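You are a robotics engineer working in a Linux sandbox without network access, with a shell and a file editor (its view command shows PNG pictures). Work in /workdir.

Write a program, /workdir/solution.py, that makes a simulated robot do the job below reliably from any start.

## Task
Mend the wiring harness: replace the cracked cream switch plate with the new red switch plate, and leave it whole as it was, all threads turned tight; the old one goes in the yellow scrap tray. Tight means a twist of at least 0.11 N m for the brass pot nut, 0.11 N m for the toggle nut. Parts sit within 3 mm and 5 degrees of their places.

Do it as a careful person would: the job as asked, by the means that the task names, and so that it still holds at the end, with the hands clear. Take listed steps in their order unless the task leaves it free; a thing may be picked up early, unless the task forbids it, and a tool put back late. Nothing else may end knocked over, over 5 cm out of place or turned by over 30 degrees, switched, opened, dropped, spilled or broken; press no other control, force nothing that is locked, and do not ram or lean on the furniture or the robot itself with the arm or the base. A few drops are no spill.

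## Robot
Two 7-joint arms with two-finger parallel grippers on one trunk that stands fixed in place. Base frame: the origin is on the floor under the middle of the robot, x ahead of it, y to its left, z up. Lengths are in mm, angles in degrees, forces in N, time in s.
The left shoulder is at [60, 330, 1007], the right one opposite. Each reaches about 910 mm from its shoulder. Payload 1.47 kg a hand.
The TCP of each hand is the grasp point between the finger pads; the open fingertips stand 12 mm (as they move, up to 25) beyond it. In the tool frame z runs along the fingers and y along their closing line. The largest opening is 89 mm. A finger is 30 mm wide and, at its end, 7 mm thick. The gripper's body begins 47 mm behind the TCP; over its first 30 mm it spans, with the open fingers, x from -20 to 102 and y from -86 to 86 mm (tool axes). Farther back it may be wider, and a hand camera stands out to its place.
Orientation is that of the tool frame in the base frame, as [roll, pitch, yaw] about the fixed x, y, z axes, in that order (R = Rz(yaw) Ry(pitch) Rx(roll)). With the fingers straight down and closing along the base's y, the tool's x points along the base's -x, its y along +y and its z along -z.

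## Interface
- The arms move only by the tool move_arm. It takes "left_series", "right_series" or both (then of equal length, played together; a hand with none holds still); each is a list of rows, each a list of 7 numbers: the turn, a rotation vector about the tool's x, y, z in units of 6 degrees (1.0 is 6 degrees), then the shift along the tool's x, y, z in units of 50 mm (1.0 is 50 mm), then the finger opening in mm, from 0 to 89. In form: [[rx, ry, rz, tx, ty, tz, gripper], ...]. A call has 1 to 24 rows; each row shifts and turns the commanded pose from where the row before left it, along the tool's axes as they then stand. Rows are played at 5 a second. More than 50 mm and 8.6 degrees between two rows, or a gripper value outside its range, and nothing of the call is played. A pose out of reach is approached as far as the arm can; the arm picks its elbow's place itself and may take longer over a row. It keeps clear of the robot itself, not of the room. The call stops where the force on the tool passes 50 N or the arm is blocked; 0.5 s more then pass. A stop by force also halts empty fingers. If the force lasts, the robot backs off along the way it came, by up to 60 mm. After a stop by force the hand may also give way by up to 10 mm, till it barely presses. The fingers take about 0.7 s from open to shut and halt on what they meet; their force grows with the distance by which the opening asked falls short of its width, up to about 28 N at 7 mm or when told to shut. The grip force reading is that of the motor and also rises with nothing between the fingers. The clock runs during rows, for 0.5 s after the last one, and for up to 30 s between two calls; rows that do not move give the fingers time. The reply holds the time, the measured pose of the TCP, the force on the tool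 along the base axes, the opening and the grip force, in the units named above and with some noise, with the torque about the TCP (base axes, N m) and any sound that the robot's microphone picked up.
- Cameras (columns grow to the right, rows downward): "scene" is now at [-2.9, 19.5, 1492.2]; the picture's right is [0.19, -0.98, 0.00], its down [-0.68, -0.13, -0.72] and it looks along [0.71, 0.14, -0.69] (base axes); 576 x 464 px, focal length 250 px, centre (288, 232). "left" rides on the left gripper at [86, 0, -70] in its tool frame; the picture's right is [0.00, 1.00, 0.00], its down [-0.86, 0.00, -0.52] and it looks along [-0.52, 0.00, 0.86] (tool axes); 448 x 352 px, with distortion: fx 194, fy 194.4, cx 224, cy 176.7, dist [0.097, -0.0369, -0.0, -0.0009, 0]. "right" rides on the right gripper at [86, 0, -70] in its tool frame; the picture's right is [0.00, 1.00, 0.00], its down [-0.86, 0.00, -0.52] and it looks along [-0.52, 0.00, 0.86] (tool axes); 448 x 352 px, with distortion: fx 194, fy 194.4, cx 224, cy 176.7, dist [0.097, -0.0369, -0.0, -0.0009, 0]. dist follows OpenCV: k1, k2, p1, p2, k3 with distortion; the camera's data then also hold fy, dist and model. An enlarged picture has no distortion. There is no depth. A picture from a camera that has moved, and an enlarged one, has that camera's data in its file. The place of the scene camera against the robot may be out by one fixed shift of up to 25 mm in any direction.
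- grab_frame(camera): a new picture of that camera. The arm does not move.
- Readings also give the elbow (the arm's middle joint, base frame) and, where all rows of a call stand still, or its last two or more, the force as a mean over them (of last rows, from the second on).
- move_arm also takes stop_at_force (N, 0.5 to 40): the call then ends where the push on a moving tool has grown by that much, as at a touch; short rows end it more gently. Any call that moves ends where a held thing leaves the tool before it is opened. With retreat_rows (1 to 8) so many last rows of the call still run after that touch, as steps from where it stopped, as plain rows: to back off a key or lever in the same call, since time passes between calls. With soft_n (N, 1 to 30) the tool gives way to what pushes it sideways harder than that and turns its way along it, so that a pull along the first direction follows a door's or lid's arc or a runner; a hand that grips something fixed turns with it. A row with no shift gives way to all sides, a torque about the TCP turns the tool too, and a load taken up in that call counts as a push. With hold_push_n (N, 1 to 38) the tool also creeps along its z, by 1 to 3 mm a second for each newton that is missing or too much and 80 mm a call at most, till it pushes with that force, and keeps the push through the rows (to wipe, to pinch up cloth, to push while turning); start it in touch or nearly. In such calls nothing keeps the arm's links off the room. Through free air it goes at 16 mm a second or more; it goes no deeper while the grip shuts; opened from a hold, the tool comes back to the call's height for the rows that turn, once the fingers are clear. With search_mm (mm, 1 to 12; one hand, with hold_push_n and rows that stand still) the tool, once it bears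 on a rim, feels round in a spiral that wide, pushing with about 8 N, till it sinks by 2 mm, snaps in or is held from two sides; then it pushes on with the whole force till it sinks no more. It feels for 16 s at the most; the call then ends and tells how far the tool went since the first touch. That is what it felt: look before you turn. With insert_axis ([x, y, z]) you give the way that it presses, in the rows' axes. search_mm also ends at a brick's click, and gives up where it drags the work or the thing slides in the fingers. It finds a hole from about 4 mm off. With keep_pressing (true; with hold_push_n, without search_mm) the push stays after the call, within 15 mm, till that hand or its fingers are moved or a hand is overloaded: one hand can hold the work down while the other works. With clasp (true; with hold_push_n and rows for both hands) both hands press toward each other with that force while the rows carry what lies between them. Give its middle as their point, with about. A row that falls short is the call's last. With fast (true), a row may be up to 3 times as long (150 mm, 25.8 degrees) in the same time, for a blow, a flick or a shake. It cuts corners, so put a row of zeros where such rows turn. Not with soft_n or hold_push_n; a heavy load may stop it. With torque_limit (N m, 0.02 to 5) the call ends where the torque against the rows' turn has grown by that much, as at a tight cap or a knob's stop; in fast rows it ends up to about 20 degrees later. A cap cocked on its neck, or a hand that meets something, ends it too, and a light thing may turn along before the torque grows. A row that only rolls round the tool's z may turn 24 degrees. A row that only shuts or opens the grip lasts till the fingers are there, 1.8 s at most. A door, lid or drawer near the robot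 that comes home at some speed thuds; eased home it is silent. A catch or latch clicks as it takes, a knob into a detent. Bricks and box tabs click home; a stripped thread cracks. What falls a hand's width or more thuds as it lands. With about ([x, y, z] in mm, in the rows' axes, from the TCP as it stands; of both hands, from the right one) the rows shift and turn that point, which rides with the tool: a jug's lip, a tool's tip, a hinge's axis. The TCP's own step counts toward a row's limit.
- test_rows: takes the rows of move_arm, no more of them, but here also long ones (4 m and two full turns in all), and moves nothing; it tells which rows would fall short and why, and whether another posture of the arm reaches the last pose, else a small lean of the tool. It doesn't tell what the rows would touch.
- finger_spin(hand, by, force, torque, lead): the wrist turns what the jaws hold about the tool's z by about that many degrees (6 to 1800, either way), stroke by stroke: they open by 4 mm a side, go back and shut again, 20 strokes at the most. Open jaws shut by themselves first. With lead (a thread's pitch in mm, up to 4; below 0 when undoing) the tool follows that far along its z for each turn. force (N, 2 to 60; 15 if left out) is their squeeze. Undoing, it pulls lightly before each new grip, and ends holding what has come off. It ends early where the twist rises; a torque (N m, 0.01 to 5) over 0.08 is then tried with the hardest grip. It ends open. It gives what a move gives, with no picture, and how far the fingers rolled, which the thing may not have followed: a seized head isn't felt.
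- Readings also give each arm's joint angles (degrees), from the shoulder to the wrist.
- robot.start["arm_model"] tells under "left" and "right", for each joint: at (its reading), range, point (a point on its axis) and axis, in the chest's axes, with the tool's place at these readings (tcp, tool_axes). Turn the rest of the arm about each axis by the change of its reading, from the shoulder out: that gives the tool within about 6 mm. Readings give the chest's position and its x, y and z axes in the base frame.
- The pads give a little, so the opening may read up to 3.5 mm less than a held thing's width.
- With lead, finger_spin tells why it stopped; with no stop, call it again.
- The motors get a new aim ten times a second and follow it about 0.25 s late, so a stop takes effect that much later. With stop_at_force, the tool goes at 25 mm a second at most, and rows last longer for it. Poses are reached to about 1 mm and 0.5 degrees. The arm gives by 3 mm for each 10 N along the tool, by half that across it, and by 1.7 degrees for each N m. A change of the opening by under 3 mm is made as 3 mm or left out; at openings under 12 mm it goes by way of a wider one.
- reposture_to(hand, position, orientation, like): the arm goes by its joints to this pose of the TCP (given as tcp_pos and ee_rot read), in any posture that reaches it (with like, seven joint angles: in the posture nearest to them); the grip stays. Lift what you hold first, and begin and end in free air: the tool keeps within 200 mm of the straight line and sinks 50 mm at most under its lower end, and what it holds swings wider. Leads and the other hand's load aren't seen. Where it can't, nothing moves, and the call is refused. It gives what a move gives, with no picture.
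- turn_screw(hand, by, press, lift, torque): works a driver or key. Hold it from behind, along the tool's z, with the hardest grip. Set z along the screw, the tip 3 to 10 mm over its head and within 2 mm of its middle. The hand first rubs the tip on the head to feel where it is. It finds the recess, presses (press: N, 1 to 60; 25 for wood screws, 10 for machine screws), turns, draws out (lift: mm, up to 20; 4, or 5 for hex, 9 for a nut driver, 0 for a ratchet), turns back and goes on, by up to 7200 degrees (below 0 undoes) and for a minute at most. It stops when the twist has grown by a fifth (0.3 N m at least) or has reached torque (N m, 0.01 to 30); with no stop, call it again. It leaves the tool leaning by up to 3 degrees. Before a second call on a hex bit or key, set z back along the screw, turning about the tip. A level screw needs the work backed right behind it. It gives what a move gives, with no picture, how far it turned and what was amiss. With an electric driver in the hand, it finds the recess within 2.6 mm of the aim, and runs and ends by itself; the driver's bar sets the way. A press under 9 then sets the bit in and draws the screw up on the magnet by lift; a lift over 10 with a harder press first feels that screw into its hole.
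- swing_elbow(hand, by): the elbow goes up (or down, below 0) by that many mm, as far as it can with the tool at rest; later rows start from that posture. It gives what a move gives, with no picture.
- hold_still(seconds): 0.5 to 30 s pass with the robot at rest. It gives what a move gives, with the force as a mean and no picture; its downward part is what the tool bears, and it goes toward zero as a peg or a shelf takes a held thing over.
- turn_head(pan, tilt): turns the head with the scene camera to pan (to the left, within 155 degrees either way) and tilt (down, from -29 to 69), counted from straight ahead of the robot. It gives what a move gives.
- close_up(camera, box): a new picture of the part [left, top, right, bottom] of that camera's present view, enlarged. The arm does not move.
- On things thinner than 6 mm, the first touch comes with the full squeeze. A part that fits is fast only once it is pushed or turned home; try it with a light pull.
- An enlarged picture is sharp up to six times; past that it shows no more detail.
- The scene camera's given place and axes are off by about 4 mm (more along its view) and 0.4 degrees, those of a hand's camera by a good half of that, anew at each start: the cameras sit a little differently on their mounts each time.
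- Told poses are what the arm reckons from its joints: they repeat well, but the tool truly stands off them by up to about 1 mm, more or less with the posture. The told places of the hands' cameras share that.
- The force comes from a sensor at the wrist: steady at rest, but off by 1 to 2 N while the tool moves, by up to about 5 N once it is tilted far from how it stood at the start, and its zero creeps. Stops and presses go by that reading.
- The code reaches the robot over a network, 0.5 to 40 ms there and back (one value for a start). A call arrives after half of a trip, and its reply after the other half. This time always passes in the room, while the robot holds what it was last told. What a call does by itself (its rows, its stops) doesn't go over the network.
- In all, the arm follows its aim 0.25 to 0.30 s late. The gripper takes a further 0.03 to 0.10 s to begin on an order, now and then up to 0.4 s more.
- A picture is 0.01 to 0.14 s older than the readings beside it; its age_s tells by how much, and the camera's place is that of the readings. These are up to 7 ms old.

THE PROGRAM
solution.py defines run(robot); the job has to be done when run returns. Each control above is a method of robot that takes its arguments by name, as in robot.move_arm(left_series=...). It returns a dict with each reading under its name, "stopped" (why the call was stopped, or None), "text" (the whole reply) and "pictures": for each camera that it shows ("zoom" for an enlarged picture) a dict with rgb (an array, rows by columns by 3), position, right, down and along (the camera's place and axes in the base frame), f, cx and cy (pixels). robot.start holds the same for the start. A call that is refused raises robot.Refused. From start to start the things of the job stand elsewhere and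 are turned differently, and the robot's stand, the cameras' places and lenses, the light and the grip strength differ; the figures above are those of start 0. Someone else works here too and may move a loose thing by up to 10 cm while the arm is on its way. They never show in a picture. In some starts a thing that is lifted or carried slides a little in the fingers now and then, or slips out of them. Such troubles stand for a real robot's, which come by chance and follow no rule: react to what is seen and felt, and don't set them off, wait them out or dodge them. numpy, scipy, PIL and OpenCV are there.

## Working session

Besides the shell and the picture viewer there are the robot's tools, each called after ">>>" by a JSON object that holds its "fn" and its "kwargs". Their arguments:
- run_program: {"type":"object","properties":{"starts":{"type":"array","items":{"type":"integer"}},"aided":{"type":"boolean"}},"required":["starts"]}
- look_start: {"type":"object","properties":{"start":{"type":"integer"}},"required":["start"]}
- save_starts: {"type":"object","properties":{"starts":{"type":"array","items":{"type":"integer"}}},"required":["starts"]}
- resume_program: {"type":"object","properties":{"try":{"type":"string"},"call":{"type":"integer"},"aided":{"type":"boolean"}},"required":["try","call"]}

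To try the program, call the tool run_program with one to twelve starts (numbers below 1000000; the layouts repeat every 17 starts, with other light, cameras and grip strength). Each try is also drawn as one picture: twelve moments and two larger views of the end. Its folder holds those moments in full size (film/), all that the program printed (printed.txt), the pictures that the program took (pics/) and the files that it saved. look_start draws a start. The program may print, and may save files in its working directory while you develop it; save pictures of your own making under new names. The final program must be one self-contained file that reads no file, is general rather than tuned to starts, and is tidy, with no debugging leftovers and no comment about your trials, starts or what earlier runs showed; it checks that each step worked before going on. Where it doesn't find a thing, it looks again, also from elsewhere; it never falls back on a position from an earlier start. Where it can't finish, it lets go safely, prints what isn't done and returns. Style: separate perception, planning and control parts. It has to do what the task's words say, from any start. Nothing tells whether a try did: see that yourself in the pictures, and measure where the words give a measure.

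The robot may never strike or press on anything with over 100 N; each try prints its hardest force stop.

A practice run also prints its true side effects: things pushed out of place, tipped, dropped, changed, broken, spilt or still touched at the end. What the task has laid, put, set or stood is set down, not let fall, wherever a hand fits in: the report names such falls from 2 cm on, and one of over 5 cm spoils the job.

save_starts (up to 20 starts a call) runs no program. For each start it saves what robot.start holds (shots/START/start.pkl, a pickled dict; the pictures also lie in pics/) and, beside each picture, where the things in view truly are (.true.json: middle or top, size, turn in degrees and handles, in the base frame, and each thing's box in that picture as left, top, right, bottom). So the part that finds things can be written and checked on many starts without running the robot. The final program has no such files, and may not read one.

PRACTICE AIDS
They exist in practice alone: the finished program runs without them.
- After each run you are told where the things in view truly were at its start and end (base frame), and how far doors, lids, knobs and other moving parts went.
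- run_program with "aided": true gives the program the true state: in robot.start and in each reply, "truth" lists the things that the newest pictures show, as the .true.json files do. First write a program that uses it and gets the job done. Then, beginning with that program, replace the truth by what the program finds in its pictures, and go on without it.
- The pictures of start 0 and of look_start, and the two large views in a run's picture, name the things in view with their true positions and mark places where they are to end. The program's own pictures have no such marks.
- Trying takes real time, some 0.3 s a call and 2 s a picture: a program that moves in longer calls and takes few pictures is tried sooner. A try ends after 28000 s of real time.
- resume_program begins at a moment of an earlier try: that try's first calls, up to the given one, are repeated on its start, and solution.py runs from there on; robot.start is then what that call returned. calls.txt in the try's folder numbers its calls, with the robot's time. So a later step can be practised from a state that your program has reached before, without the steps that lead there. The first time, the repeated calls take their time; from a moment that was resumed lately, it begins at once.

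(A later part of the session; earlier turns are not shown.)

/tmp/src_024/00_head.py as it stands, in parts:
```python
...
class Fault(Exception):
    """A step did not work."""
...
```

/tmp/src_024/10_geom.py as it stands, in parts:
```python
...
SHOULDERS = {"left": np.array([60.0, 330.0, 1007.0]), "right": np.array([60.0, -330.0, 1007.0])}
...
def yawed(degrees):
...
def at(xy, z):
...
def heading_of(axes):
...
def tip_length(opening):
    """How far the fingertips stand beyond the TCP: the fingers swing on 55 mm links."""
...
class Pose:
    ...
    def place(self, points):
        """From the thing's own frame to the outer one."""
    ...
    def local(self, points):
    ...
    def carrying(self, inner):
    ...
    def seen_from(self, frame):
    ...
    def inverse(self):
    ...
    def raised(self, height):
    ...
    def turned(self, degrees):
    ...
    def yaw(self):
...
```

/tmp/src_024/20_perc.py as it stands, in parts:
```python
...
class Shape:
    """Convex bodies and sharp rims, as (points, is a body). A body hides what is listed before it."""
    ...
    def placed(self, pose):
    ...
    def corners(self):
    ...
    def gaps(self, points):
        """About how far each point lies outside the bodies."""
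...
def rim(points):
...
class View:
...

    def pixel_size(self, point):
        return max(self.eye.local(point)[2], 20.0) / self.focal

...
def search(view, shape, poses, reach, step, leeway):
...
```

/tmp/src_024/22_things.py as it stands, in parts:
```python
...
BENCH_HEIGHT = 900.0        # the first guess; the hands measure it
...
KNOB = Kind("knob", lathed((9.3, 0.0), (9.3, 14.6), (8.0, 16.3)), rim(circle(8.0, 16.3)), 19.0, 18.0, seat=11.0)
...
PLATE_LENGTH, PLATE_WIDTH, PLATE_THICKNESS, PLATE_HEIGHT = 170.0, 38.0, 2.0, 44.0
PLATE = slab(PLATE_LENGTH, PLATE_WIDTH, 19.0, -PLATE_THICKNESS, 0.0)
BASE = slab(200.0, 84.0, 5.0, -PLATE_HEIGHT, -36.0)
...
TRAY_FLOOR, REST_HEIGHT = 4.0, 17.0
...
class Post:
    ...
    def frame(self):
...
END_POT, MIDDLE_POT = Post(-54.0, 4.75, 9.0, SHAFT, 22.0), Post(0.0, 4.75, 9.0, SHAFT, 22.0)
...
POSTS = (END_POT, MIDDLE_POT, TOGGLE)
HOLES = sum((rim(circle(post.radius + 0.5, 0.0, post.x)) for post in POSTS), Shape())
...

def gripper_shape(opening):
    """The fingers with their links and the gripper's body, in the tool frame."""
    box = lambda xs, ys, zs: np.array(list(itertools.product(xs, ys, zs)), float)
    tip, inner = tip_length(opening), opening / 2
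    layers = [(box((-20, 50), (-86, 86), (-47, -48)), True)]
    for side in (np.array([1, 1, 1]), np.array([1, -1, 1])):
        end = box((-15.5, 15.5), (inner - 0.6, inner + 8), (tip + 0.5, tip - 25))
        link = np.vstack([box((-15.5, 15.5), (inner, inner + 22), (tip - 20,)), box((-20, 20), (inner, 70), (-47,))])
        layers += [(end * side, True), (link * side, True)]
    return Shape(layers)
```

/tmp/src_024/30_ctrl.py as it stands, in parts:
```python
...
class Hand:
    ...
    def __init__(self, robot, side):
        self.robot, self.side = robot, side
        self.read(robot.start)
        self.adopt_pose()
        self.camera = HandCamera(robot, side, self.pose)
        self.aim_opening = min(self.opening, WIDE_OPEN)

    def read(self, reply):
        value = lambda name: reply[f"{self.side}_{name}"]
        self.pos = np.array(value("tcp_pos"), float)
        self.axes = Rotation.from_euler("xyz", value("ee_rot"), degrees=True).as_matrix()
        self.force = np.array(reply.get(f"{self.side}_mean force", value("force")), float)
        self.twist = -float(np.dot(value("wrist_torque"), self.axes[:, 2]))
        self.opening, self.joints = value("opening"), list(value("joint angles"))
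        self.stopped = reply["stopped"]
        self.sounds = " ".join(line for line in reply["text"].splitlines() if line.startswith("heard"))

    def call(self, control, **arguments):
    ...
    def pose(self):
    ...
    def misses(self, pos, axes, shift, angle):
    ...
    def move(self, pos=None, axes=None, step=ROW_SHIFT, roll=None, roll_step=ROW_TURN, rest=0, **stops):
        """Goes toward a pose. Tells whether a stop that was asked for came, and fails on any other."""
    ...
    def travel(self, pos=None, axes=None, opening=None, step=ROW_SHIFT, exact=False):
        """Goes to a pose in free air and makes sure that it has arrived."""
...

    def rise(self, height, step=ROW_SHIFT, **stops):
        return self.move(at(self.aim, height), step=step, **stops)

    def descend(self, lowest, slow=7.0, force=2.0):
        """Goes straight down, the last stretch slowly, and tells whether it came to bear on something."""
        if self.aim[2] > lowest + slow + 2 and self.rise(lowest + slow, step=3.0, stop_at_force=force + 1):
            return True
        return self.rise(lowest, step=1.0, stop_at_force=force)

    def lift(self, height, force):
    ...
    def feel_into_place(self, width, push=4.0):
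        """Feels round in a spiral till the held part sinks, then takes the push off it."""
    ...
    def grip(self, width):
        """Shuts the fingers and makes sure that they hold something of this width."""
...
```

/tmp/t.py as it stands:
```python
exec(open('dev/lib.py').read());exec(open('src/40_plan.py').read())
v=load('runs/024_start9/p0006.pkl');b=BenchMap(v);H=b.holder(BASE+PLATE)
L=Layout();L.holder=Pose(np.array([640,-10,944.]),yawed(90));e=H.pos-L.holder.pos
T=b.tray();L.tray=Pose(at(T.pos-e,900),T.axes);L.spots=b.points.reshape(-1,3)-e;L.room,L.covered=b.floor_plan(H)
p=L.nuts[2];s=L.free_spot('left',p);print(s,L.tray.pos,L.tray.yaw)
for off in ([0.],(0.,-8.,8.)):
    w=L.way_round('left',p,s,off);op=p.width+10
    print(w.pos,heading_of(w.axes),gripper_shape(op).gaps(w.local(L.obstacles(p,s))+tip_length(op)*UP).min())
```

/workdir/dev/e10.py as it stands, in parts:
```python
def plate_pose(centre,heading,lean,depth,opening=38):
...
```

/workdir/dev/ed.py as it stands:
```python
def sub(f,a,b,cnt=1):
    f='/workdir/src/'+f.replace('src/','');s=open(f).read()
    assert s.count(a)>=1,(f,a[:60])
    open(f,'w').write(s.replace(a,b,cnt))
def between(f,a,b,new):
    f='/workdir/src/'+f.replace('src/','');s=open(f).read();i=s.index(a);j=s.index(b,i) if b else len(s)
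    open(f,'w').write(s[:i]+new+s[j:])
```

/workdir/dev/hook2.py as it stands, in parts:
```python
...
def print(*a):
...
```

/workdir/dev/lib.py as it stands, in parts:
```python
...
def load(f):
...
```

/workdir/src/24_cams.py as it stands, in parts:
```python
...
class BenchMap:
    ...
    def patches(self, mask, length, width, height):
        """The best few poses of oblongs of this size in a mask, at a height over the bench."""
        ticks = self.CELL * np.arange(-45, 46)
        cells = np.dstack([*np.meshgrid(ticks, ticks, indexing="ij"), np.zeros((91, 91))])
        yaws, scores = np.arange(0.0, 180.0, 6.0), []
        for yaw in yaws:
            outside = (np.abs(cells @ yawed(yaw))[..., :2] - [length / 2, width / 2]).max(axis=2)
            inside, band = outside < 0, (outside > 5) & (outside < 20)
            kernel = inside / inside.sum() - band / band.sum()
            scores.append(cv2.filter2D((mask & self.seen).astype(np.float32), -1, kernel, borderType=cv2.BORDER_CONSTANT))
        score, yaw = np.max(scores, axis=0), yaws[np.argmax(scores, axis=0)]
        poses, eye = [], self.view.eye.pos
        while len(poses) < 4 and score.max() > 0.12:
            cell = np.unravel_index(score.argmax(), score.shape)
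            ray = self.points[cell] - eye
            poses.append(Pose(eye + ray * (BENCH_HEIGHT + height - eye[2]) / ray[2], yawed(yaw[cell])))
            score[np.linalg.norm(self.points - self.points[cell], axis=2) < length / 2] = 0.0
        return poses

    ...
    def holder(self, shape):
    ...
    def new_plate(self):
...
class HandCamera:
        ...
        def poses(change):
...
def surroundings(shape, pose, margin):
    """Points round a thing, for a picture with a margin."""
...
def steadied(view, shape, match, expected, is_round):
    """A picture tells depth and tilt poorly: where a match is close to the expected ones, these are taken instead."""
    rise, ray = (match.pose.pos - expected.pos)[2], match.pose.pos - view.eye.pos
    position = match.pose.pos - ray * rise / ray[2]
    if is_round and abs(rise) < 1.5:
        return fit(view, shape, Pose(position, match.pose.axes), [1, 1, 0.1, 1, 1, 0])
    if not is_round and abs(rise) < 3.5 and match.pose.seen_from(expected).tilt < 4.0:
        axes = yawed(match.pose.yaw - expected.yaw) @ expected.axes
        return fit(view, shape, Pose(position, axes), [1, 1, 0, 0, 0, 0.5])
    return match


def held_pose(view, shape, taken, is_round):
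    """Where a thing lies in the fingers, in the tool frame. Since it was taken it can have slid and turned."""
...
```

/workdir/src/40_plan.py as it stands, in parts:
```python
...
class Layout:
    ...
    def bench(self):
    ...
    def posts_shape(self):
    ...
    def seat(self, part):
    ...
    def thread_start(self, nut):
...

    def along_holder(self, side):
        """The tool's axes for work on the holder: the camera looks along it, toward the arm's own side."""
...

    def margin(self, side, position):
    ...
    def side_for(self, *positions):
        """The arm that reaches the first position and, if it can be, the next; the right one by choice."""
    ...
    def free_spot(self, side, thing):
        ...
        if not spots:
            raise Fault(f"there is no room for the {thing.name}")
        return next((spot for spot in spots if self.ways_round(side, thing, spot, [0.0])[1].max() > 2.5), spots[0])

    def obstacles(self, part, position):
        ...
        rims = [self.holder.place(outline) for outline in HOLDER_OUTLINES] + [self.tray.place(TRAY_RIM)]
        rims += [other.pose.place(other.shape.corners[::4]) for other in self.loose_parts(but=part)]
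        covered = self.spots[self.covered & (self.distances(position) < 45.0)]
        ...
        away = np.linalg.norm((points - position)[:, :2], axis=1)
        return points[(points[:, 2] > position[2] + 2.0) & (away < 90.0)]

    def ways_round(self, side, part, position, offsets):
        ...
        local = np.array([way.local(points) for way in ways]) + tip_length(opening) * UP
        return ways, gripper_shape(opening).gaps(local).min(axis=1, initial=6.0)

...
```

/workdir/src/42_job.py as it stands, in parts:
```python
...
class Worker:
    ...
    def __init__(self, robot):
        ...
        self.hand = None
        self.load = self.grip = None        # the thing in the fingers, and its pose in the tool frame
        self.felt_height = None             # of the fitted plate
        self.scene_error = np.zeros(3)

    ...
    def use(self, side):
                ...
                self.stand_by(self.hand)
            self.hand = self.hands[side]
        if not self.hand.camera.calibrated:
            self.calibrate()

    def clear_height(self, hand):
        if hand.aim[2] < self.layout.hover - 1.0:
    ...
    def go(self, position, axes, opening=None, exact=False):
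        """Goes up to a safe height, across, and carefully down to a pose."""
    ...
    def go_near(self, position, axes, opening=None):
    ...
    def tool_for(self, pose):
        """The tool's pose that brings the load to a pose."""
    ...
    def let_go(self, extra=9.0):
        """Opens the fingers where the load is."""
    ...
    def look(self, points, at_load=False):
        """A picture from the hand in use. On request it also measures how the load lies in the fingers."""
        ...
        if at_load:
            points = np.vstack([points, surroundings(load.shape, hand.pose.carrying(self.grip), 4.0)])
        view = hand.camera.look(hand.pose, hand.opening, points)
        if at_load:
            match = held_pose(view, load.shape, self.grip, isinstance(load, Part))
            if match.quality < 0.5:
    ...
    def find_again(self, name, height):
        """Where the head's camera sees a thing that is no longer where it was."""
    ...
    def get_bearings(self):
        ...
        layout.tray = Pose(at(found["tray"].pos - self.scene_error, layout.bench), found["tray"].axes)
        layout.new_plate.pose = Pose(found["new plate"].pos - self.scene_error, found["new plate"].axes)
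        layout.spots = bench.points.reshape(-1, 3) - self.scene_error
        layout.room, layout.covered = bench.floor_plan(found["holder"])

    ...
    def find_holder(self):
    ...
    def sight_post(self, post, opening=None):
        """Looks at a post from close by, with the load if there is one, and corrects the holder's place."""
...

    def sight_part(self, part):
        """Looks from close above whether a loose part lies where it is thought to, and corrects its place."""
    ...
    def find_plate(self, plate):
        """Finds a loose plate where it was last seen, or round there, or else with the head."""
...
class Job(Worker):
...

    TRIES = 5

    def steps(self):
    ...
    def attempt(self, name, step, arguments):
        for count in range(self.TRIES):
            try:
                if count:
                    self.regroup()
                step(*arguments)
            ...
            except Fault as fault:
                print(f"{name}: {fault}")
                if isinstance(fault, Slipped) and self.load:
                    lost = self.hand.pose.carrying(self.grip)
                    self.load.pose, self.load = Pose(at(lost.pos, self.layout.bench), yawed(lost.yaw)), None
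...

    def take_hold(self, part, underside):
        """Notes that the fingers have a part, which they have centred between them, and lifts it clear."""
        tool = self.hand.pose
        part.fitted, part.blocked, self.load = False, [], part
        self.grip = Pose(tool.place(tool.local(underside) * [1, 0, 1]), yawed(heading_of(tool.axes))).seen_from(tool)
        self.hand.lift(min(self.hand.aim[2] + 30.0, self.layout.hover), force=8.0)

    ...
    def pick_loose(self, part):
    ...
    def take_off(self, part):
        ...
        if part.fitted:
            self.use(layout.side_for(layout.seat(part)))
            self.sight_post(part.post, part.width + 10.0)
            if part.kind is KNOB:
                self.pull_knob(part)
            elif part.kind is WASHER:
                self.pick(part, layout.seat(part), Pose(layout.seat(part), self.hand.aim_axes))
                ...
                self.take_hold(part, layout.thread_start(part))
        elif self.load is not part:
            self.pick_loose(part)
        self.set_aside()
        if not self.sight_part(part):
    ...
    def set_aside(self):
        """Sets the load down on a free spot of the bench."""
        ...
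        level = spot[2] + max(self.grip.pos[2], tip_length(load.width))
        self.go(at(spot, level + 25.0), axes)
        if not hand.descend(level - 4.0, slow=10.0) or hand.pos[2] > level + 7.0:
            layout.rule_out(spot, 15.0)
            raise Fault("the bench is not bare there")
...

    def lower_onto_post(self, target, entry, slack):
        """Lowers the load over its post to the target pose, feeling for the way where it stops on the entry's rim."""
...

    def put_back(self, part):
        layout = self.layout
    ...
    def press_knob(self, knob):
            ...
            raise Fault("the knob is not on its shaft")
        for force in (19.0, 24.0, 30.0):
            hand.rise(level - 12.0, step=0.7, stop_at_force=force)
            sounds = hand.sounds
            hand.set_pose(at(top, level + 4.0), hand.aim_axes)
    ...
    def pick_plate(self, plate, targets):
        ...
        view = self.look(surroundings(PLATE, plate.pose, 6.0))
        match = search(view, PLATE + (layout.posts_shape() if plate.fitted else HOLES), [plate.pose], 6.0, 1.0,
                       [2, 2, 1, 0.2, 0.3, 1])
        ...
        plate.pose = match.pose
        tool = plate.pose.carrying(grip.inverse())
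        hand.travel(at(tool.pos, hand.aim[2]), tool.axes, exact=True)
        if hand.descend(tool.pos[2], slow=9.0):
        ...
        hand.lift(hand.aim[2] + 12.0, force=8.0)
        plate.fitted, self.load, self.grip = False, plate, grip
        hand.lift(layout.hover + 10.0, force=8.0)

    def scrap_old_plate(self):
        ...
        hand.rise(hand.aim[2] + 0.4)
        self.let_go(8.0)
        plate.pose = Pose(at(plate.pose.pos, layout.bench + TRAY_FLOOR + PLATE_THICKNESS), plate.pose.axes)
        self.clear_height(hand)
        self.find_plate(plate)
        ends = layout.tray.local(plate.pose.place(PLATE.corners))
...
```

```bash
cd /workdir && cat > /tmp/e.py <<'E'
exec(open('dev/ed.py').read())
between('22_things.py','def gripper_shape',None,'''def box(xs, ys, zs):
    return np.array(list(itertools.product(xs, ys, zs)), float)


def gripper_shape(opening):
    """The fingers with their links and the near face of the gripper's body, in the tool frame."""
    tip, inner = tip_length(opening), opening / 2
    layers = [(box((-20, 50), (-86, 86), (-47, -48)), True)]
    for side in (np.array([1, 1, 1]), np.array([1, -1, 1])):
        end = box((-15.5, 15.5), (inner - 0.6, inner + 8), (tip + 0.5, tip - 25))
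        link = np.vstack([box((-15.5, 15.5), (inner, inner + 22), (tip - 20,)), box((-20, 20), (inner, 70), (-47,))])
        layers += [(end * side, True), (link * side, True)]
    return Shape(layers)


CAMERA_HOUSING = Shape([(box((0, 102), (-35, 35), (-47, -77)), True)])
''')
sub('40_plan.py','''        rims += [other.pose.place(''','''        rims += [self.holder.place(self.posts_shape().corners[::8])]
        rims += [other.pose.place(''')
sub('40_plan.py','(away < 90.0)]','(away < 110.0)]')
sub('40_plan.py','return ways, gripper_shape(opening).gaps(local)','return ways, (gripper_shape(opening) + CAMERA_HOUSING).gaps(local)')
sub('40_plan.py','.max() > 2.5), spots[0])','.max() > 2.0), spots[0])')
E
python3 /tmp/e.py; time python3 /tmp/t.py
```

```text
[573.21   1.41 900.  ] [681.82 176.14 900.  ] 6.39852496804769
[573.21   1.41 900.  ] -1.4210854715202004e-14 2.499999999999993
[565.21   1.41 900.  ] -1.4210854715202004e-14 10.499999999999993
real	0m2.976s
user	0m3.073s
sys	0m0.100s
```

```bash
cd /workdir && grep -h -m1 "SEE find search" runs/024_start*/log.txt; cat > /tmp/e.py <<'E'
exec(open('dev/ed.py').read())
sub('24_cams.py','''        poses, eye = [], self.view.eye.pos
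''','''        poses = []
''')
sub('24_cams.py','''            ray = self.points[cell] - eye
            poses.append(Pose(eye + ray * (BENCH_HEIGHT + height - eye[2]) / ray[2], yawed(yaw[cell])))
''','''            poses.append(Pose(self.view.at_height(self.points[cell], BENCH_HEIGHT + height), yawed(yaw[cell])))
''')
sub('20_perc.py','''    def pixel_size(self''','''    def at_height(self, points, z):
        """Where things that show at these points stand if their height is known."""
        rays = points - self.eye.pos
        return self.eye.pos + rays * (z - self.eye.pos[2]) / rays[..., 2:]

    def pixel_size(self''')
sub('24_cams.py','''    rise, ray = (match.pose.pos - expected.pos)[2], match.pose.pos - view.eye.pos
    position = match.pose.pos - ray * rise / ray[2]
''','''    rise, position = (match.pose.pos - expected.pos)[2], view.at_height(match.pose.pos, expected.pos[2])
''')
sub('42_job.py','''        layout.spots = bench.points.reshape(-1, 3) - self.scene_error
''','''        seen_height = layout.bench + self.scene_error[2]
        layout.spots = bench.view.at_height(bench.points.reshape(-1, 3), seen_height) - self.scene_error
''')
E
python3 /tmp/e.py; sed -i 's/L.spots=b.points.reshape(-1,3)-e/L.spots=v.at_height(b.points.reshape(-1,3),900+e[2])-e/; s/^p=L.nuts\[2\];/for k in L.knobs+L.nuts: k.fitted=False;k.pose=Pose(np.array([600,-400,900.]))\np=L.nuts[2];/' /tmp/t.py; python3 /tmp/t.py
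```

```text
  SEE find search [566.51 -15.68 942.59] yaw 89.4 [0. 0. 0.] q0.79
  SEE find search [590.24 -22.53 946.1 ] yaw 89.9 [ 0.  0. -0.] q0.88
  SEE find search [431.85 -10.43 948.44] yaw 90.5 [ 0.  0. -0.] q0.81
  SEE find search [ 553.56 -120.43  946.1 ] yaw 90.0 [ 0.  0. -0.] q0.87
  SEE find search [604.15  -8.92 946.17] yaw 90.2 [0. 0. 0.] q0.88
  SEE find search [514.3  -64.12 944.  ] yaw 88.6 [ 0.  0. -0.] q0.77
  SEE find search [643.4  -63.47 943.86] yaw 89.9 [ 0.  0. -0.] q0.83
  SEE find search [652.79 -11.41 944.19] yaw 89.4 [0. 0. 0.] q0.84
[578.04   1.41 900.  ] [681.82 176.14 900.  ] 6.39852496804769
[578.04   1.41 900.  ] -180.0 2.6479325503292976
[570.04   1.41 900.  ] -1.4210854715202004e-14 10.647932550329294
```

```bash
cd /workdir && cat > /tmp/e.py <<'E'
exec(open('dev/ed.py').read())
sub('30_ctrl.py','''    def rise(self, height''','''    def home_in(self, pos, axes):
        """Takes the last tenths of a millimetre off the way to a pose, by aiming past it."""
        for _ in range(3):
            if self.misses(pos, axes, 0.25, 0.2):
                self.move(self.aim + pos - self.pos, axes @ self.axes.T @ self.aim_axes, rest=1)

    def rise(self, height''')
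sub('30_ctrl.py','''        if self.aim[2] > lowest + slow + 2 and self.rise(lowest + slow, step=3.0, stop_at_force=force + 1):
            return True
        return self.rise(lowest, step=1.0, stop_at_force=force)
''','''        if self.aim[2] > lowest + slow + 2 and self.rise(lowest + slow, step=3.0, stop_at_force=force + 1):
            return True
        return self.aim[2] > lowest + 0.1 and self.rise(lowest, step=1.0, stop_at_force=force)
''')
J='42_job.py'
sub(J,'''        self.load = self.grip = None        # the thing in the fingers, and its pose in the tool frame
''','''        self.load = None                    # the thing in the fingers
        self.grip = self.first_grip = None  # its pose in the tool frame: as last seen, and as it was taken
''')
sub(J,'hand.pose.carrying(self.grip), 4.0)])','hand.pose.carrying(self.grip), 6.0)])')
sub(J,'held_pose(view, load.shape, self.grip,','held_pose(view, load.shape, self.first_grip,')
sub(J,'''        layout.new_plate.pose = Pose(found["new plate"].pos - self.scene_error, found["new plate"].axes)
''','''        layout.new_plate.pose = Pose(at(found["new plate"].pos - self.scene_error, layout.bench + REST_HEIGHT),
                                     found["new plate"].axes)
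''')
sub(J,'''    def sight_part(self, part):''','''    def sight_holder_past_plate(self):
        """Corrects the holder's place from beside it, keeping the plate in the fingers level."""
        layout, shape = self.layout, BASE + self.layout.posts_shape()
        for reach, height, afresh in ((5.0, 10.0, False), (48.0, 50.0, False), (48.0, 50.0, True)):
            if afresh:
                layout.holder = self.find_again("holder", PLATE_HEIGHT)
            tool, across = self.tool_for(layout.holder), layout.holder.axes[:, 1]
            aside = across * np.sign(across @ (SHOULDERS[self.hand.side] - tool.pos))
            self.go_near(at(tool.pos + 42.0 * aside - 55.0 * tool.axes[:, 2], layout.hover + height), tool.axes)
            view = self.look(surroundings(BASE + PLATE, layout.holder, reach), at_load=True)
            poses = [layout.holder.turned(yaw) for yaw in ((0,) if reach < 15 else (0, -4, 4))]
            match = search(view, shape, poses, reach, 1.0 if reach < 15 else 2.0, [1, 1, 0, 0, 0, 0.5])
            if match.quality > 0.5:
                layout.holder = match.pose
                return
        raise Fault("the holder is not seen beside the new plate")

    def sight_stems(self):
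        """Corrects the holder's place by the two nearest stems, which stand through the plate in the fingers."""
        layout, hand = self.layout, self.hand
        eye = layout.holder.local(hand.pose.place(hand.camera.mount.pos))
        stems = sum((post.stem.placed(post.frame) for post in POSTS if post.x * eye[0] >= 0), Shape())
        view = hand.camera.look(hand.pose, hand.opening, surroundings(stems, layout.holder, 8.0))
        match = search(view, stems, [layout.holder], 2.0, 0.4, [0.7, 0.7, 0, 0, 0, 0.3])
        if match.quality > 0.45:
            layout.holder = match.pose

    def sight_part(self, part):''')
sub(J,'''    def take_hold(self, part, underside):''','''    def carry(self, load, grip):
        load.fitted, load.blocked = False, []
        self.load, self.grip, self.first_grip = load, grip, grip

    def take_hold(self, part, underside):''')
sub(J,'''        part.fitted, part.blocked, self.load = False, [], part
        self.grip = Pose(tool.place(tool.local(underside) * [1, 0, 1]), yawed(heading_of(tool.axes))).seen_from(tool)
''','''        centred = tool.place(tool.local(underside) * [1, 0, 1])
        self.carry(part, Pose(centred, yawed(heading_of(tool.axes))).seen_from(tool))
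''')
sub(J,'''        plate.fitted, self.load, self.grip = False, plate, grip
''','''        self.carry(plate, grip)
''')
sub(J,'''        self.go(at(spot, level + 25.0), axes)
        if not hand.descend(level - 4.0, slow=10.0) or hand.pos[2] > level + 7.0:
''','''        slide = max(7.0, load.shape.corners[:, 2].max() - 2.0)
        self.go(at(spot, level + 25.0), axes)
        if not hand.descend(level - 4.0, slow=10.0) or hand.pos[2] > level + slide:
''')
between(J,'    def lower_onto_post','    def put_back','''    def lower_to(self, pose):
        """Brings the load straight down to a pose over its post."""
        hand, tool = self.hand, self.tool_for(pose)
        hand.travel(at(tool.pos, hand.aim[2]), tool.axes, exact=True)
        if hand.descend(tool.pos[2], slow=0.0):
            raise Fault(f"the {self.load.name} does not pass over its post")

    def lower_onto_post(self, target, slack):
        """Lowers the load the last stretch to its target, feeling for the way where it stops on a rim.

        Returns how far above the target it stays.
        """
        hand, tool = self.hand, self.tool_for(target)
        hand.home_in(at(tool.pos, hand.pos[2]), tool.axes)
        hand.descend(tool.pos[2] - 2.5, slow=30.0)
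        if hand.pos[2] - tool.pos[2] > slack:
            hand.feel_into_place(2.0 + self.faults % 2)
        return hand.pos[2] - tool.pos[2]

    def put_onto_post(self, part):
        layout, post = self.layout, part.post
        if self.load is not part:
            self.pick_loose(part)
        if layout.margin(self.hand.side, layout.seat(part)) < 3.0 or self.faults == 3:
            self.set_aside()
            self.pick_loose(part)
        self.sight_post(post)
        if part.kind.pitch:
            target, entry, slack = layout.thread_start(part), 0.0, 3.0
        else:
            target, entry, slack = layout.seat(part), (post.top if part.kind is KNOB else post.thread_top), 4.5
            entry -= part.kind.seat
        target = Pose(target, yawed(heading_of(self.hand.aim_axes)))
        self.lower_to(target.raised(entry + 3.0))
        if self.lower_onto_post(target, slack) > slack:
            raise Fault(f"the {part.name} does not go onto its post")
        self.let_go()
        part.fitted = True

''')
between(J,'''            if self.load is not part:
                self.pick_loose(part)
            if layout.margin(self.hand.side, layout.seat(part)) < 3.0:''','''        else:
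            self.use(layout.side_for(layout.seat(part)))
            self.sight_post(part.post, part.width + 10.0)
        if part.kind is KNOB:
            self.press''','''            self.put_onto_post(part)
''')
sub(J,'''        for force in (19.0, 24.0, 30.0):
            hand.rise(level - 12.0, step=0.7, stop_at_force=force)
''','''        for force in (20.0, 25.0, 30.0):
            hand.rise(level - force, step=0.1 + force / 24, stop_at_force=force)
''')
sub(J,'''        for count in range(self.TRIES):
            try:
                if count:
''','''        for self.faults in range(self.TRIES):
            try:
                if self.faults:
''')
sub(J,'''    TRIES = 5
''','''    TRIES = 7

    def __init__(self, robot):
        super().__init__(robot)
        self.faults = 0     # in the step at hand
''')
between(J,'''        match = search(view, PLATE + (layout.posts_shape() if plate.fitted''','''        tool = plate.pose.carrying(grip.inverse())
        hand.travel(at''','''        shape, level = PLATE + (layout.posts_shape() if plate.fitted else HOLES), layout.lying_level(plate.pose)
        match = search(view, shape, [plate.pose, level], 6.0, 1.0, [2, 2, 1, 0.2, 0.3, 1])
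        if match.quality < 0.55:
            raise Fault(f"the {plate.name} is no longer where it was")
        plate.pose = steadied(view, shape, match, level, is_round=False).pose
''')
between(J,'''        hand = self.hand
        for again in (False, True):
            if again:
                self.find_holder()
            tool = self.tool_for(layout.holder)''','''        self.let_go(8.0)
        self.clear_height(hand)
        self.find_plate(plate)
        corners''','''        hand, entry = self.hand, MIDDLE_POT.thread_top + PLATE_THICKNESS
        self.sight_holder_past_plate()
        self.lower_to(layout.holder.raised(entry + 3.0))
        self.sight_stems()
        if self.lower_onto_post(layout.holder, slack=6.0) > entry - 1.5:
            raise Fault("the new plate does not go onto its posts")
''')
sub('40_plan.py','''    def along_holder(self''','''    def lying_level(self, plate_pose):
        """A plate's pose if it lies flat on whatever is at about its height."""
        tops = self.bench + np.array([PLATE_THICKNESS, TRAY_FLOOR + PLATE_THICKNESS, REST_HEIGHT, PLATE_HEIGHT])
        return Pose(at(plate_pose.pos, tops[np.abs(tops - plate_pose.pos[2]).argmin()]), yawed(plate_pose.yaw))

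    def along_holder(self''')
E
python3 /tmp/e.py; sed -n '/def put_back/,/def pick_plate/p' src/42_job.py; dev/build.sh
```

```text
    def put_back(self, part):
        layout = self.layout
        if not part.fitted:
            self.put_onto_post(part)
        else:
            self.use(layout.side_for(layout.seat(part)))
            self.sight_post(part.post, part.width + 10.0)
        if part.kind is KNOB:
            self.press_knob(part)
        elif part.kind.pitch:
            driver = NutDriver(self.hand, part.kind, layout.seat(part), 1)
            driver.start()
            print(f"{part.name}: tight with {driver.run_down():.2f} N m")
        self.clear_height(self.hand)

    def press_knob(self, knob):
        """Presses a knob home with the shut fingertips."""
        hand, top = self.hand, self.layout.seat(knob) + KNOB.height * UP
        self.clear_height(hand)
        self.go(at(top, self.layout.hover + 3.0), self.layout.along_holder(hand.side), exact=True)
        hand.set_fingers(0.0)
        level = top[2] + tip_length(0.0)
        if not hand.descend(level - 4.0, slow=14.0):
            knob.fitted = False
            raise Fault("the knob is not on its shaft")
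        for force in (20.0, 25.0, 30.0):
            hand.rise(level - force, step=0.1 + force / 24, stop_at_force=force)
            sounds = hand.sounds
            hand.set_pose(at(top, level + 4.0), hand.aim_axes)
            if "snap" in sounds + hand.sounds:
                return
        hand.rise(level + 8.0)
        hand.set_fingers(knob.width + 10.0)
        self.grip_knob(knob)
        if not hand.resists_pull():
            raise Fault("the knob does not snap home")
        hand.set_fingers(knob.width + 10.0)

    # --- plates ---

    def pick_plate(self, plate, targets):
```

```bash
cd /workdir && cat > /tmp/e.py <<'E'
exec(open('dev/ed.py').read())
sub('30_ctrl.py','''        self.sounds = " ".join(line for line in reply["text"].splitlines() if line.startswith("heard"))
''','''        self.sounds += "".join(line for line in reply["text"].splitlines() if line.startswith("heard"))
''')
sub('30_ctrl.py','''        self.robot, self.side = robot, side
        self.read''','''        self.robot, self.side, self.sounds = robot, side, ""
        self.read''')
J='42_job.py'
sub(J,'''        for force in (20.0, 25.0, 30.0):
''','''        hand.sounds = ""
        for force in (20.0, 25.0, 30.0):
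''')
sub(J,'''            sounds = hand.sounds
''','')
sub(J,'if "snap" in sounds + hand.sounds:','if "snap" in hand.sounds:')
sub(J,'''        for self.faults in range(self.TRIES):
            try:
''','''        self.faults = 0
        while self.faults < self.TRIES:
            try:
''')
sub(J,'''                print(f"{name}: {fault}")
''','''                print(f"{name}: {fault}")
                self.faults += 1
''')
E
python3 /tmp/e.py; dev/build.sh; timeout 300 python3 dev/mock.py 0 2>&1 | tail -3
```

```text
EXC KeyError('left') 1723
mock ok 0.0
```

>>> {"fn": "run_program", "kwargs": {"starts": [9,17,18,19,21,22,23,24], "aided": true}}

```text
start 9: the program ran to its end; ended at 1187 s after 793 calls; force stops 0; side effects: none; picture: runs/025_start9/film.png
truly, at the start (base frame, mm): new red switch plate middle [726.0, -8.0, 916.0], turned -94.0 degrees; black dress washer middle [640.0, -10.0, 946.0], turned -90.0 degrees; black dress washer middle [640.0, -64.0, 946.0], turned -90.0 degrees; dome knob middle [640.0, -10.0, 964.0], turned -90.0 degrees; dome knob middle [640.0, -64.0, 964.0], turned -90.0 degrees; toggle nut middle [640.0, 46.0, 947.0], turned -90.0 degrees; cracked cream switch plate middle [640.0, -10.0, 943.0], turned -90.0 degrees; scrap top [683.0, 174.0, 904.0], turned -84.0 degrees; harness holder middle [640.0, -10.0, 935.0], turned -90.0 degrees; yellow scrap tray middle [683.0, 174.0, 912.0], turned -84.0 degrees; peg board middle [702.0, -188.0, 910.0], turned -90.0 degrees
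truly, at the end (base frame, mm): new red switch plate middle [640.0, -11.0, 943.0], turned -90.0 degrees; black dress washer middle [640.0, -11.0, 946.0], turned -91.0 degrees; brass pot nut middle [640.0, -11.0, 951.0], turned -87.0 degrees; dome knob middle [640.0, -11.0, 964.0], turned -90.0 degrees; dome knob middle [640.0, -65.0, 964.0], turned -106.0 degrees; toggle nut middle [639.0, 45.0, 947.0], turned -174.0 degrees; cracked cream switch plate middle [682.0, 176.0, 905.0], turned 6.0 degrees; scrap top [683.0, 174.0, 904.0], turned -84.0 degrees
truly, parts that move: buffing wheel turns from 0 (shut) to 360 (open) degrees: 0 at the start, 0 to 0 on the way, 0 at the end
377 put back a washer: the fingers closed to 0.0 mm where 26 mm were expected
530 brass pot nut: tight with 0.20 N m
629 brass pot nut: tight with 0.18 N m
715 toggle nut: tight with 0.21 N m
793 Done.
clock 1186.7

start 17: the program ran to its end; ended at 876 s after 677 calls; force stops 0; side effects: none; picture: runs/025_start17/film.png
truly, at the start (base frame, mm): new red switch plate middle [706.0, 0.0, 916.0], turned -79.0 degrees; black dress washer middle [590.0, -10.0, 946.0], turned -90.0 degrees; black dress washer middle [590.0, -64.0, 946.0], turned -90.0 degrees; dome knob middle [590.0, -10.0, 964.0], turned -90.0 degrees; dome knob middle [590.0, -64.0, 964.0], turned -90.0 degrees; toggle nut middle [590.0, 46.0, 947.0], turned -90.0 degrees; cracked cream switch plate middle [590.0, -10.0, 943.0], turned -90.0 degrees; scrap top [636.0, 183.0, 904.0], turned -88.0 degrees; harness holder middle [590.0, -10.0, 935.0], turned -90.0 degrees; peg board middle [652.0, -188.0, 910.0], turned -90.0 degrees; yellow scrap tray middle [636.0, 183.0, 912.0], turned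 -88.0 degrees
truly, at the end (base frame, mm): new red switch plate middle [706.0, 0.0, 916.0], turned -79.0 degrees; black dress washer middle [590.0, -10.0, 946.0], turned -90.0 degrees; dome knob middle [590.0, -10.0, 964.0], turned -90.0 degrees; dome knob middle [657.0, -336.0, 909.0], turned -100.0 degrees; toggle nut middle [590.0, 46.0, 947.0], turned -90.0 degrees; cracked cream switch plate middle [590.0, -10.0, 943.0], turned -90.0 degrees; scrap top [636.0, 183.0, 904.0], turned -88.0 degrees
truly, parts that move: cleaner lid turns from 0 (shut) to 105 (open) degrees: -0 at the start, -0 to -0 on the way, -0 at the end; buffing wheel turns from 0 (shut) to 360 (open) degrees: 0 at the start, 0 to 0 on the way, 0 at the end
25 take off a knob: it slipped out of the fingers
133 take off a knob: the knob is not to be found
239 take off a knob: the knob is not to be found
356 take off a knob: the knob is not to be found
464 take off a knob: the knob is not to be found
567 take off a knob: the knob is not to be found
674 take off a knob: the knob is not to be found
677 Not done: take off a knob; take off a knob; take off a brass pot nut; take off a brass pot nut; take off a toggle nut; take off a washer; take off a washer; lay the old plate in the tray; fit the new plate; put back a washer; put back a washer; put back a brass pot nut; put back a brass pot nut; put back a toggle nut; put back a knob; put back a knob
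clock 876.0

start 18: the program ran to its end; ended at 1119 s after 751 calls; force stops 0; side effects: none; picture: runs/025_start18/film.png
truly, at the start (base frame, mm): new red switch plate middle [553.0, -14.0, 916.0], turned -85.0 degrees; black dress washer middle [440.0, -10.0, 946.0], turned -90.0 degrees; black dress washer middle [440.0, -64.0, 946.0], turned -90.0 degrees; dome knob middle [440.0, -10.0, 964.0], turned -90.0 degrees; brass pot nut middle [440.0, -64.0, 951.0], turned -90.0 degrees; dome knob middle [440.0, -64.0, 964.0], turned -90.0 degrees; toggle nut middle [440.0, 46.0, 947.0], turned -90.0 degrees; cracked cream switch plate middle [440.0, -10.0, 943.0], turned -90.0 degrees; scrap top [529.0, 167.0, 904.0], turned -83.0 degrees; harness holder middle [440.0, -10.0, 935.0], turned -90.0 degrees; yellow scrap tray middle [529.0, 167.0, 912.0], turned -83.0 degrees; plate rest middle [579.0, -12.0, 907.0], turned -85.0 degrees; peg board middle [502.0, -188.0, 910.0], turned -90.0 degrees; dull control plate middle [690.0, 80.0, 901.0], turned -95.0 degrees
truly, at the end (base frame, mm): new red switch plate middle [437.0, -13.0, 943.0], turned -91.0 degrees; black dress washer middle [437.0, -12.0, 946.0], turned -155.0 degrees; black dress washer middle [437.0, -66.0, 946.0], turned -73.0 degrees; brass pot nut middle [437.0, -12.0, 951.0], turned -90.0 degrees; dome knob middle [437.0, -12.0, 964.0], turned -103.0 degrees; brass pot nut middle [436.0, -66.0, 951.0], turned -86.0 degrees; dome knob middle [436.0, -66.0, 964.0], turned -90.0 degrees; toggle nut middle [437.0, 44.0, 947.0], turned -87.0 degrees; cracked cream switch plate middle [528.0, 167.0, 905.0], turned 7.0 degrees; scrap top [529.0, 167.0, 904.0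], turned -83.0 degrees; peg board middle [502.0, -188.0, 910.0], turned -90.0 degrees; yellow scrap tray middle [529.0, 167.0, 912.0], turned -83.0 degrees
truly, parts that move: cleaner start key slides from 0 (shut) to 2 (open) mm: -0 at the start, -0 to -0 on the way, -0 at the end; buffer power key slides from 0 (shut) to 2 (open) mm: -0 at the start, -0 to -0 on the way, -0 at the end
393 put back a washer: it slipped out of the fingers
508 brass pot nut: tight with 0.20 N m
590 brass pot nut: tight with 0.22 N m
676 toggle nut: tight with 0.22 N m
751 Done.
clock 1118.5

start 19: the program ran to its end; ended at 1178 s after 756 calls; force stops 0; side effects: none; picture: runs/025_start19/film.png
truly, at the start (base frame, mm): new red switch plate middle [648.0, -107.0, 916.0], turned -97.0 degrees; black dress washer middle [540.0, -110.0, 946.0], turned -90.0 degrees; black dress washer middle [540.0, -164.0, 946.0], turned -90.0 degrees; dome knob middle [540.0, -110.0, 964.0], turned -90.0 degrees; dome knob middle [540.0, -164.0, 964.0], turned -90.0 degrees; toggle nut middle [540.0, -54.0, 947.0], turned -90.0 degrees; cracked cream switch plate middle [540.0, -110.0, 943.0], turned -90.0 degrees; scrap top [600.0, 82.0, 904.0], turned -87.0 degrees; harness holder middle [540.0, -110.0, 935.0], turned -90.0 degrees; yellow scrap tray middle [600.0, 82.0, 912.0], turned -87.0 degrees; peg board middle [602.0, -288.0, 910.0], turned -90.0 degrees
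truly, at the end (base frame, mm): new red switch plate middle [539.0, -113.0, 943.0], turned -90.0 degrees; black dress washer middle [539.0, -113.0, 946.0], turned -95.0 degrees; black dress washer middle [539.0, -167.0, 946.0], turned -90.0 degrees; brass pot nut middle [539.0, -113.0, 951.0], turned -85.0 degrees; dome knob middle [539.0, -113.0, 964.0], turned -90.0 degrees; brass pot nut middle [539.0, -167.0, 951.0], turned -37.0 degrees; dome knob middle [539.0, -167.0, 964.0], turned -90.0 degrees; toggle nut middle [539.0, -57.0, 947.0], turned -88.0 degrees; cracked cream switch plate middle [600.0, 82.0, 905.0], turned 3.0 degrees; scrap top [600.0, 82.0, 904.0], turned -87.0 degrees; peg board middle [602.0, -288.0, 910.0], turned -90.0 degrees; harness holder middle [539.0, -113.0, 935.0], turned -90.0 degrees
truly, parts that move: cleaner lid turns from 0 (shut) to 105 (open) degrees: -0 at the start, -0 to -0 on the way, -0 at the end; buffing wheel turns from 0 (shut) to 360 (open) degrees: 0 at the start, 0 to 0 on the way, 0 at the end
415 put back a brass pot nut: the fingers closed to 0.0 mm where 17 mm were expected
505 brass pot nut: tight with 0.20 N m
589 brass pot nut: tight with 0.24 N m
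679 toggle nut: tight with 0.22 N m
756 Done.
clock 1178.5

start 21: the program ran to its end; ended at 1159 s after 773 calls; force stops 0; side effects: none; picture: runs/025_start21/film.png
truly, at the start (base frame, mm): new red switch plate middle [590.0, -75.0, 916.0], turned -78.0 degrees; black dress washer middle [490.0, -60.0, 946.0], turned -90.0 degrees; black dress washer middle [490.0, -114.0, 946.0], turned -90.0 degrees; dome knob middle [490.0, -60.0, 964.0], turned -90.0 degrees; brass pot nut middle [490.0, -114.0, 951.0], turned -90.0 degrees; dome knob middle [490.0, -114.0, 964.0], turned -90.0 degrees; toggle nut middle [490.0, -4.0, 947.0], turned -90.0 degrees; cracked cream switch plate middle [490.0, -60.0, 943.0], turned -90.0 degrees; scrap top [536.0, 127.0, 904.0], turned -77.0 degrees; harness holder middle [490.0, -60.0, 935.0], turned -90.0 degrees; yellow scrap tray middle [536.0, 127.0, 912.0], turned -77.0 degrees; peg board middle [552.0, -238.0, 910.0], turned -90.0 degrees; plate rest middle [616.0, -69.0, 907.0], turned -78.0 degrees
truly, at the end (base frame, mm): new red switch plate middle [491.0, -60.0, 943.0], turned -90.0 degrees; black dress washer middle [490.0, -60.0, 946.0], turned -98.0 degrees; black dress washer middle [490.0, -114.0, 946.0], turned -51.0 degrees; brass pot nut middle [490.0, -60.0, 951.0], turned -90.0 degrees; dome knob middle [490.0, -60.0, 964.0], turned -90.0 degrees; brass pot nut middle [490.0, -114.0, 951.0], turned -90.0 degrees; dome knob middle [490.0, -114.0, 964.0], turned -90.0 degrees; toggle nut middle [490.0, -4.0, 947.0], turned -87.0 degrees; cracked cream switch plate middle [537.0, 128.0, 905.0], turned 13.0 degrees; scrap top [536.0, 127.0, 904.0], turned -77.0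 degrees; peg board middle [552.0, -238.0, 910.0], turned -90.0 degrees; yellow scrap tray middle [536.0, 127.0, 912.0], turned -77.0 degrees
truly, parts that move: cleaner start key slides from 0 (shut) to 2 (open) mm: -0 at the start, -0 to -0 on the way, -0 at the end
368 put back a washer: it slipped out of the fingers
379 put back a washer: the fingers do not get down round the washer
444 put back a brass pot nut: it slipped out of the fingers
528 brass pot nut: tight with 0.22 N m
611 brass pot nut: tight with 0.21 N m
696 toggle nut: tight with 0.23 N m
773 Done.
clock 1159.2

start 22: the program ran to its end; ended at 1143 s after 747 calls; force stops 0; side effects: none; picture: runs/025_start22/film.png
truly, at the start (base frame, mm): new red switch plate middle [656.0, -102.0, 916.0], turned -100.0 degrees; black dress washer middle [540.0, -110.0, 946.0], turned -90.0 degrees; black dress washer middle [540.0, -164.0, 946.0], turned -90.0 degrees; dome knob middle [540.0, -110.0, 964.0], turned -90.0 degrees; dome knob middle [540.0, -164.0, 964.0], turned -90.0 degrees; toggle nut middle [540.0, -54.0, 947.0], turned -90.0 degrees; cracked cream switch plate middle [540.0, -110.0, 943.0], turned -90.0 degrees; scrap top [598.0, 76.0, 904.0], turned -104.0 degrees; harness holder middle [540.0, -110.0, 935.0], turned -90.0 degrees; peg board middle [602.0, -288.0, 910.0], turned -90.0 degrees; yellow scrap tray middle [598.0, 76.0, 912.0], turned -104.0 degrees
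truly, at the end (base frame, mm): new red switch plate middle [540.0, -111.0, 943.0], turned -90.0 degrees; black dress washer middle [540.0, -111.0, 946.0], turned -90.0 degrees; black dress washer middle [539.0, -165.0, 946.0], turned -60.0 degrees; brass pot nut middle [540.0, -111.0, 951.0], turned -89.0 degrees; dome knob middle [540.0, -111.0, 964.0], turned -90.0 degrees; dome knob middle [540.0, -165.0, 964.0], turned -90.0 degrees; toggle nut middle [540.0, -55.0, 947.0], turned -88.0 degrees; cracked cream switch plate middle [597.0, 73.0, 905.0], turned -11.0 degrees; scrap top [598.0, 75.0, 904.0], turned -104.0 degrees; peg board middle [602.0, -288.0, 910.0], turned -90.0 degrees
truly, parts that move: buffing wheel turns from 0 (shut) to 360 (open) degrees: 0 at the start, 0 to 0 on the way, 0 at the end
492 brass pot nut: tight with 0.26 N m
513 put back a brass pot nut: the brass pot nut does not pass over its post
584 brass pot nut: tight with 0.21 N m
669 toggle nut: tight with 0.25 N m
747 Done.
clock 1143.4

start 23: the program ran to its end; ended at 938 s after 726 calls; force stops 0; side effects: none; picture: runs/025_start23/film.png
truly, at the start (base frame, mm): new red switch plate middle [744.0, -71.0, 916.0], turned -83.0 degrees; black dress washer middle [640.0, -60.0, 946.0], turned -90.0 degrees; black dress washer middle [640.0, -114.0, 946.0], turned -90.0 degrees; dome knob middle [640.0, -60.0, 964.0], turned -90.0 degrees; dome knob middle [640.0, -114.0, 964.0], turned -90.0 degrees; toggle nut middle [640.0, -4.0, 947.0], turned -90.0 degrees; cracked cream switch plate middle [640.0, -60.0, 943.0], turned -90.0 degrees; scrap top [702.0, 116.0, 904.0], turned -90.0 degrees; harness holder middle [640.0, -60.0, 935.0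], turned -90.0 degrees; yellow scrap tray middle [702.0, 116.0, 912.0], turned -90.0 degrees
truly, at the end (base frame, mm): new red switch plate middle [744.0, -71.0, 916.0], turned -83.0 degrees; dome knob middle [748.0, -351.0, 909.0], turned -61.0 degrees; dome knob middle [644.0, -375.0, 909.0], turned -90.0 degrees; toggle nut middle [640.0, -4.0, 947.0], turned -90.0 degrees; cracked cream switch plate middle [640.0, -60.0, 943.0], turned -90.0 degrees; scrap top [702.0, 116.0, 904.0], turned -90.0 degrees
truly, parts that move: buffing wheel turns from 0 (shut) to 360 (open) degrees: 0 at the start, 0 to 0 on the way, 0 at the end; cleaner lid turns from 0 (shut) to 105 (open) degrees: -0 at the start, -0 to -0 on the way, -0 at the end
47 take off a knob: it slipped out of the fingers
160 take off a knob: the knob is not to be found
283 take off a knob: the knob is not to be found
399 take off a knob: the knob is not to be found
509 take off a knob: the knob is not to be found
618 take off a knob: the knob is not to be found
723 take off a knob: the knob is not to be found
726 Not done: take off a knob; take off a brass pot nut; take off a brass pot nut; take off a toggle nut; take off a washer; take off a washer; lay the old plate in the tray; fit the new plate; put back a washer; put back a washer; put back a brass pot nut; put back a brass pot nut; put back a toggle nut; put back a knob; put back a knob
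clock 938.2

start 24: the program ran to its end; ended at 1123 s after 729 calls; force stops 0; side effects: none; picture: runs/025_start24/film.png
truly, at the start (base frame, mm): new red switch plate middle [584.0, -108.0, 916.0], turned -92.0 degrees; black dress washer middle [490.0, -110.0, 946.0], turned -90.0 degrees; black dress washer middle [490.0, -164.0, 946.0], turned -90.0 degrees; brass pot nut middle [490.0, -110.0, 951.0], turned -90.0 degrees; dome knob middle [490.0, -110.0, 964.0], turned -90.0 degrees; brass pot nut middle [490.0, -164.0, 951.0], turned -90.0 degrees; dome knob middle [490.0, -164.0, 964.0], turned -90.0 degrees; toggle nut middle [490.0, -54.0, 947.0], turned -90.0 degrees; cracked cream switch plate middle [490.0, -110.0, 943.0], turned -90.0 degrees; scrap top [542.0, 75.0, 904.0], turned -91.0 degrees; yellow scrap tray middle [542.0, 75.0, 912.0], turned -91.0 degrees; harness holder middle [490.0, -110.0, 935.0], turned -90.0 degrees; peg board middle [552.0, -288.0, 910.0], turned -90.0 degrees; plate rest middle [610.0, -109.0, 907.0], turned -92.0 degrees
truly, at the end (base frame, mm): new red switch plate middle [487.0, -111.0, 943.0], turned -90.0 degrees; black dress washer middle [487.0, -111.0, 946.0], turned -91.0 degrees; black dress washer middle [487.0, -165.0, 946.0], turned -91.0 degrees; brass pot nut middle [487.0, -111.0, 951.0], turned -88.0 degrees; dome knob middle [487.0, -111.0, 964.0], turned -90.0 degrees; brass pot nut middle [487.0, -165.0, 951.0], turned -87.0 degrees; dome knob middle [487.0, -165.0, 964.0], turned -90.0 degrees; toggle nut middle [487.0, -55.0, 947.0], turned -86.0 degrees; cracked cream switch plate middle [540.0, 76.0, 905.0], turned -1.0 degrees; scrap top [542.0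, 75.0, 904.0], turned -91.0 degrees; peg board middle [552.0, -288.0, 910.0], turned -90.0 degrees; harness holder middle [487.0, -111.0, 935.0], turned -90.0 degrees
truly, parts that move: buffer power key slides from 0 (shut) to 2 (open) mm: -0 at the start, -0 to -0 on the way, -0 at the end
470 brass pot nut: tight with 0.19 N m
567 brass pot nut: tight with 0.19 N m
651 toggle nut: tight with 0.21 N m
729 Done.
clock 1122.8
```

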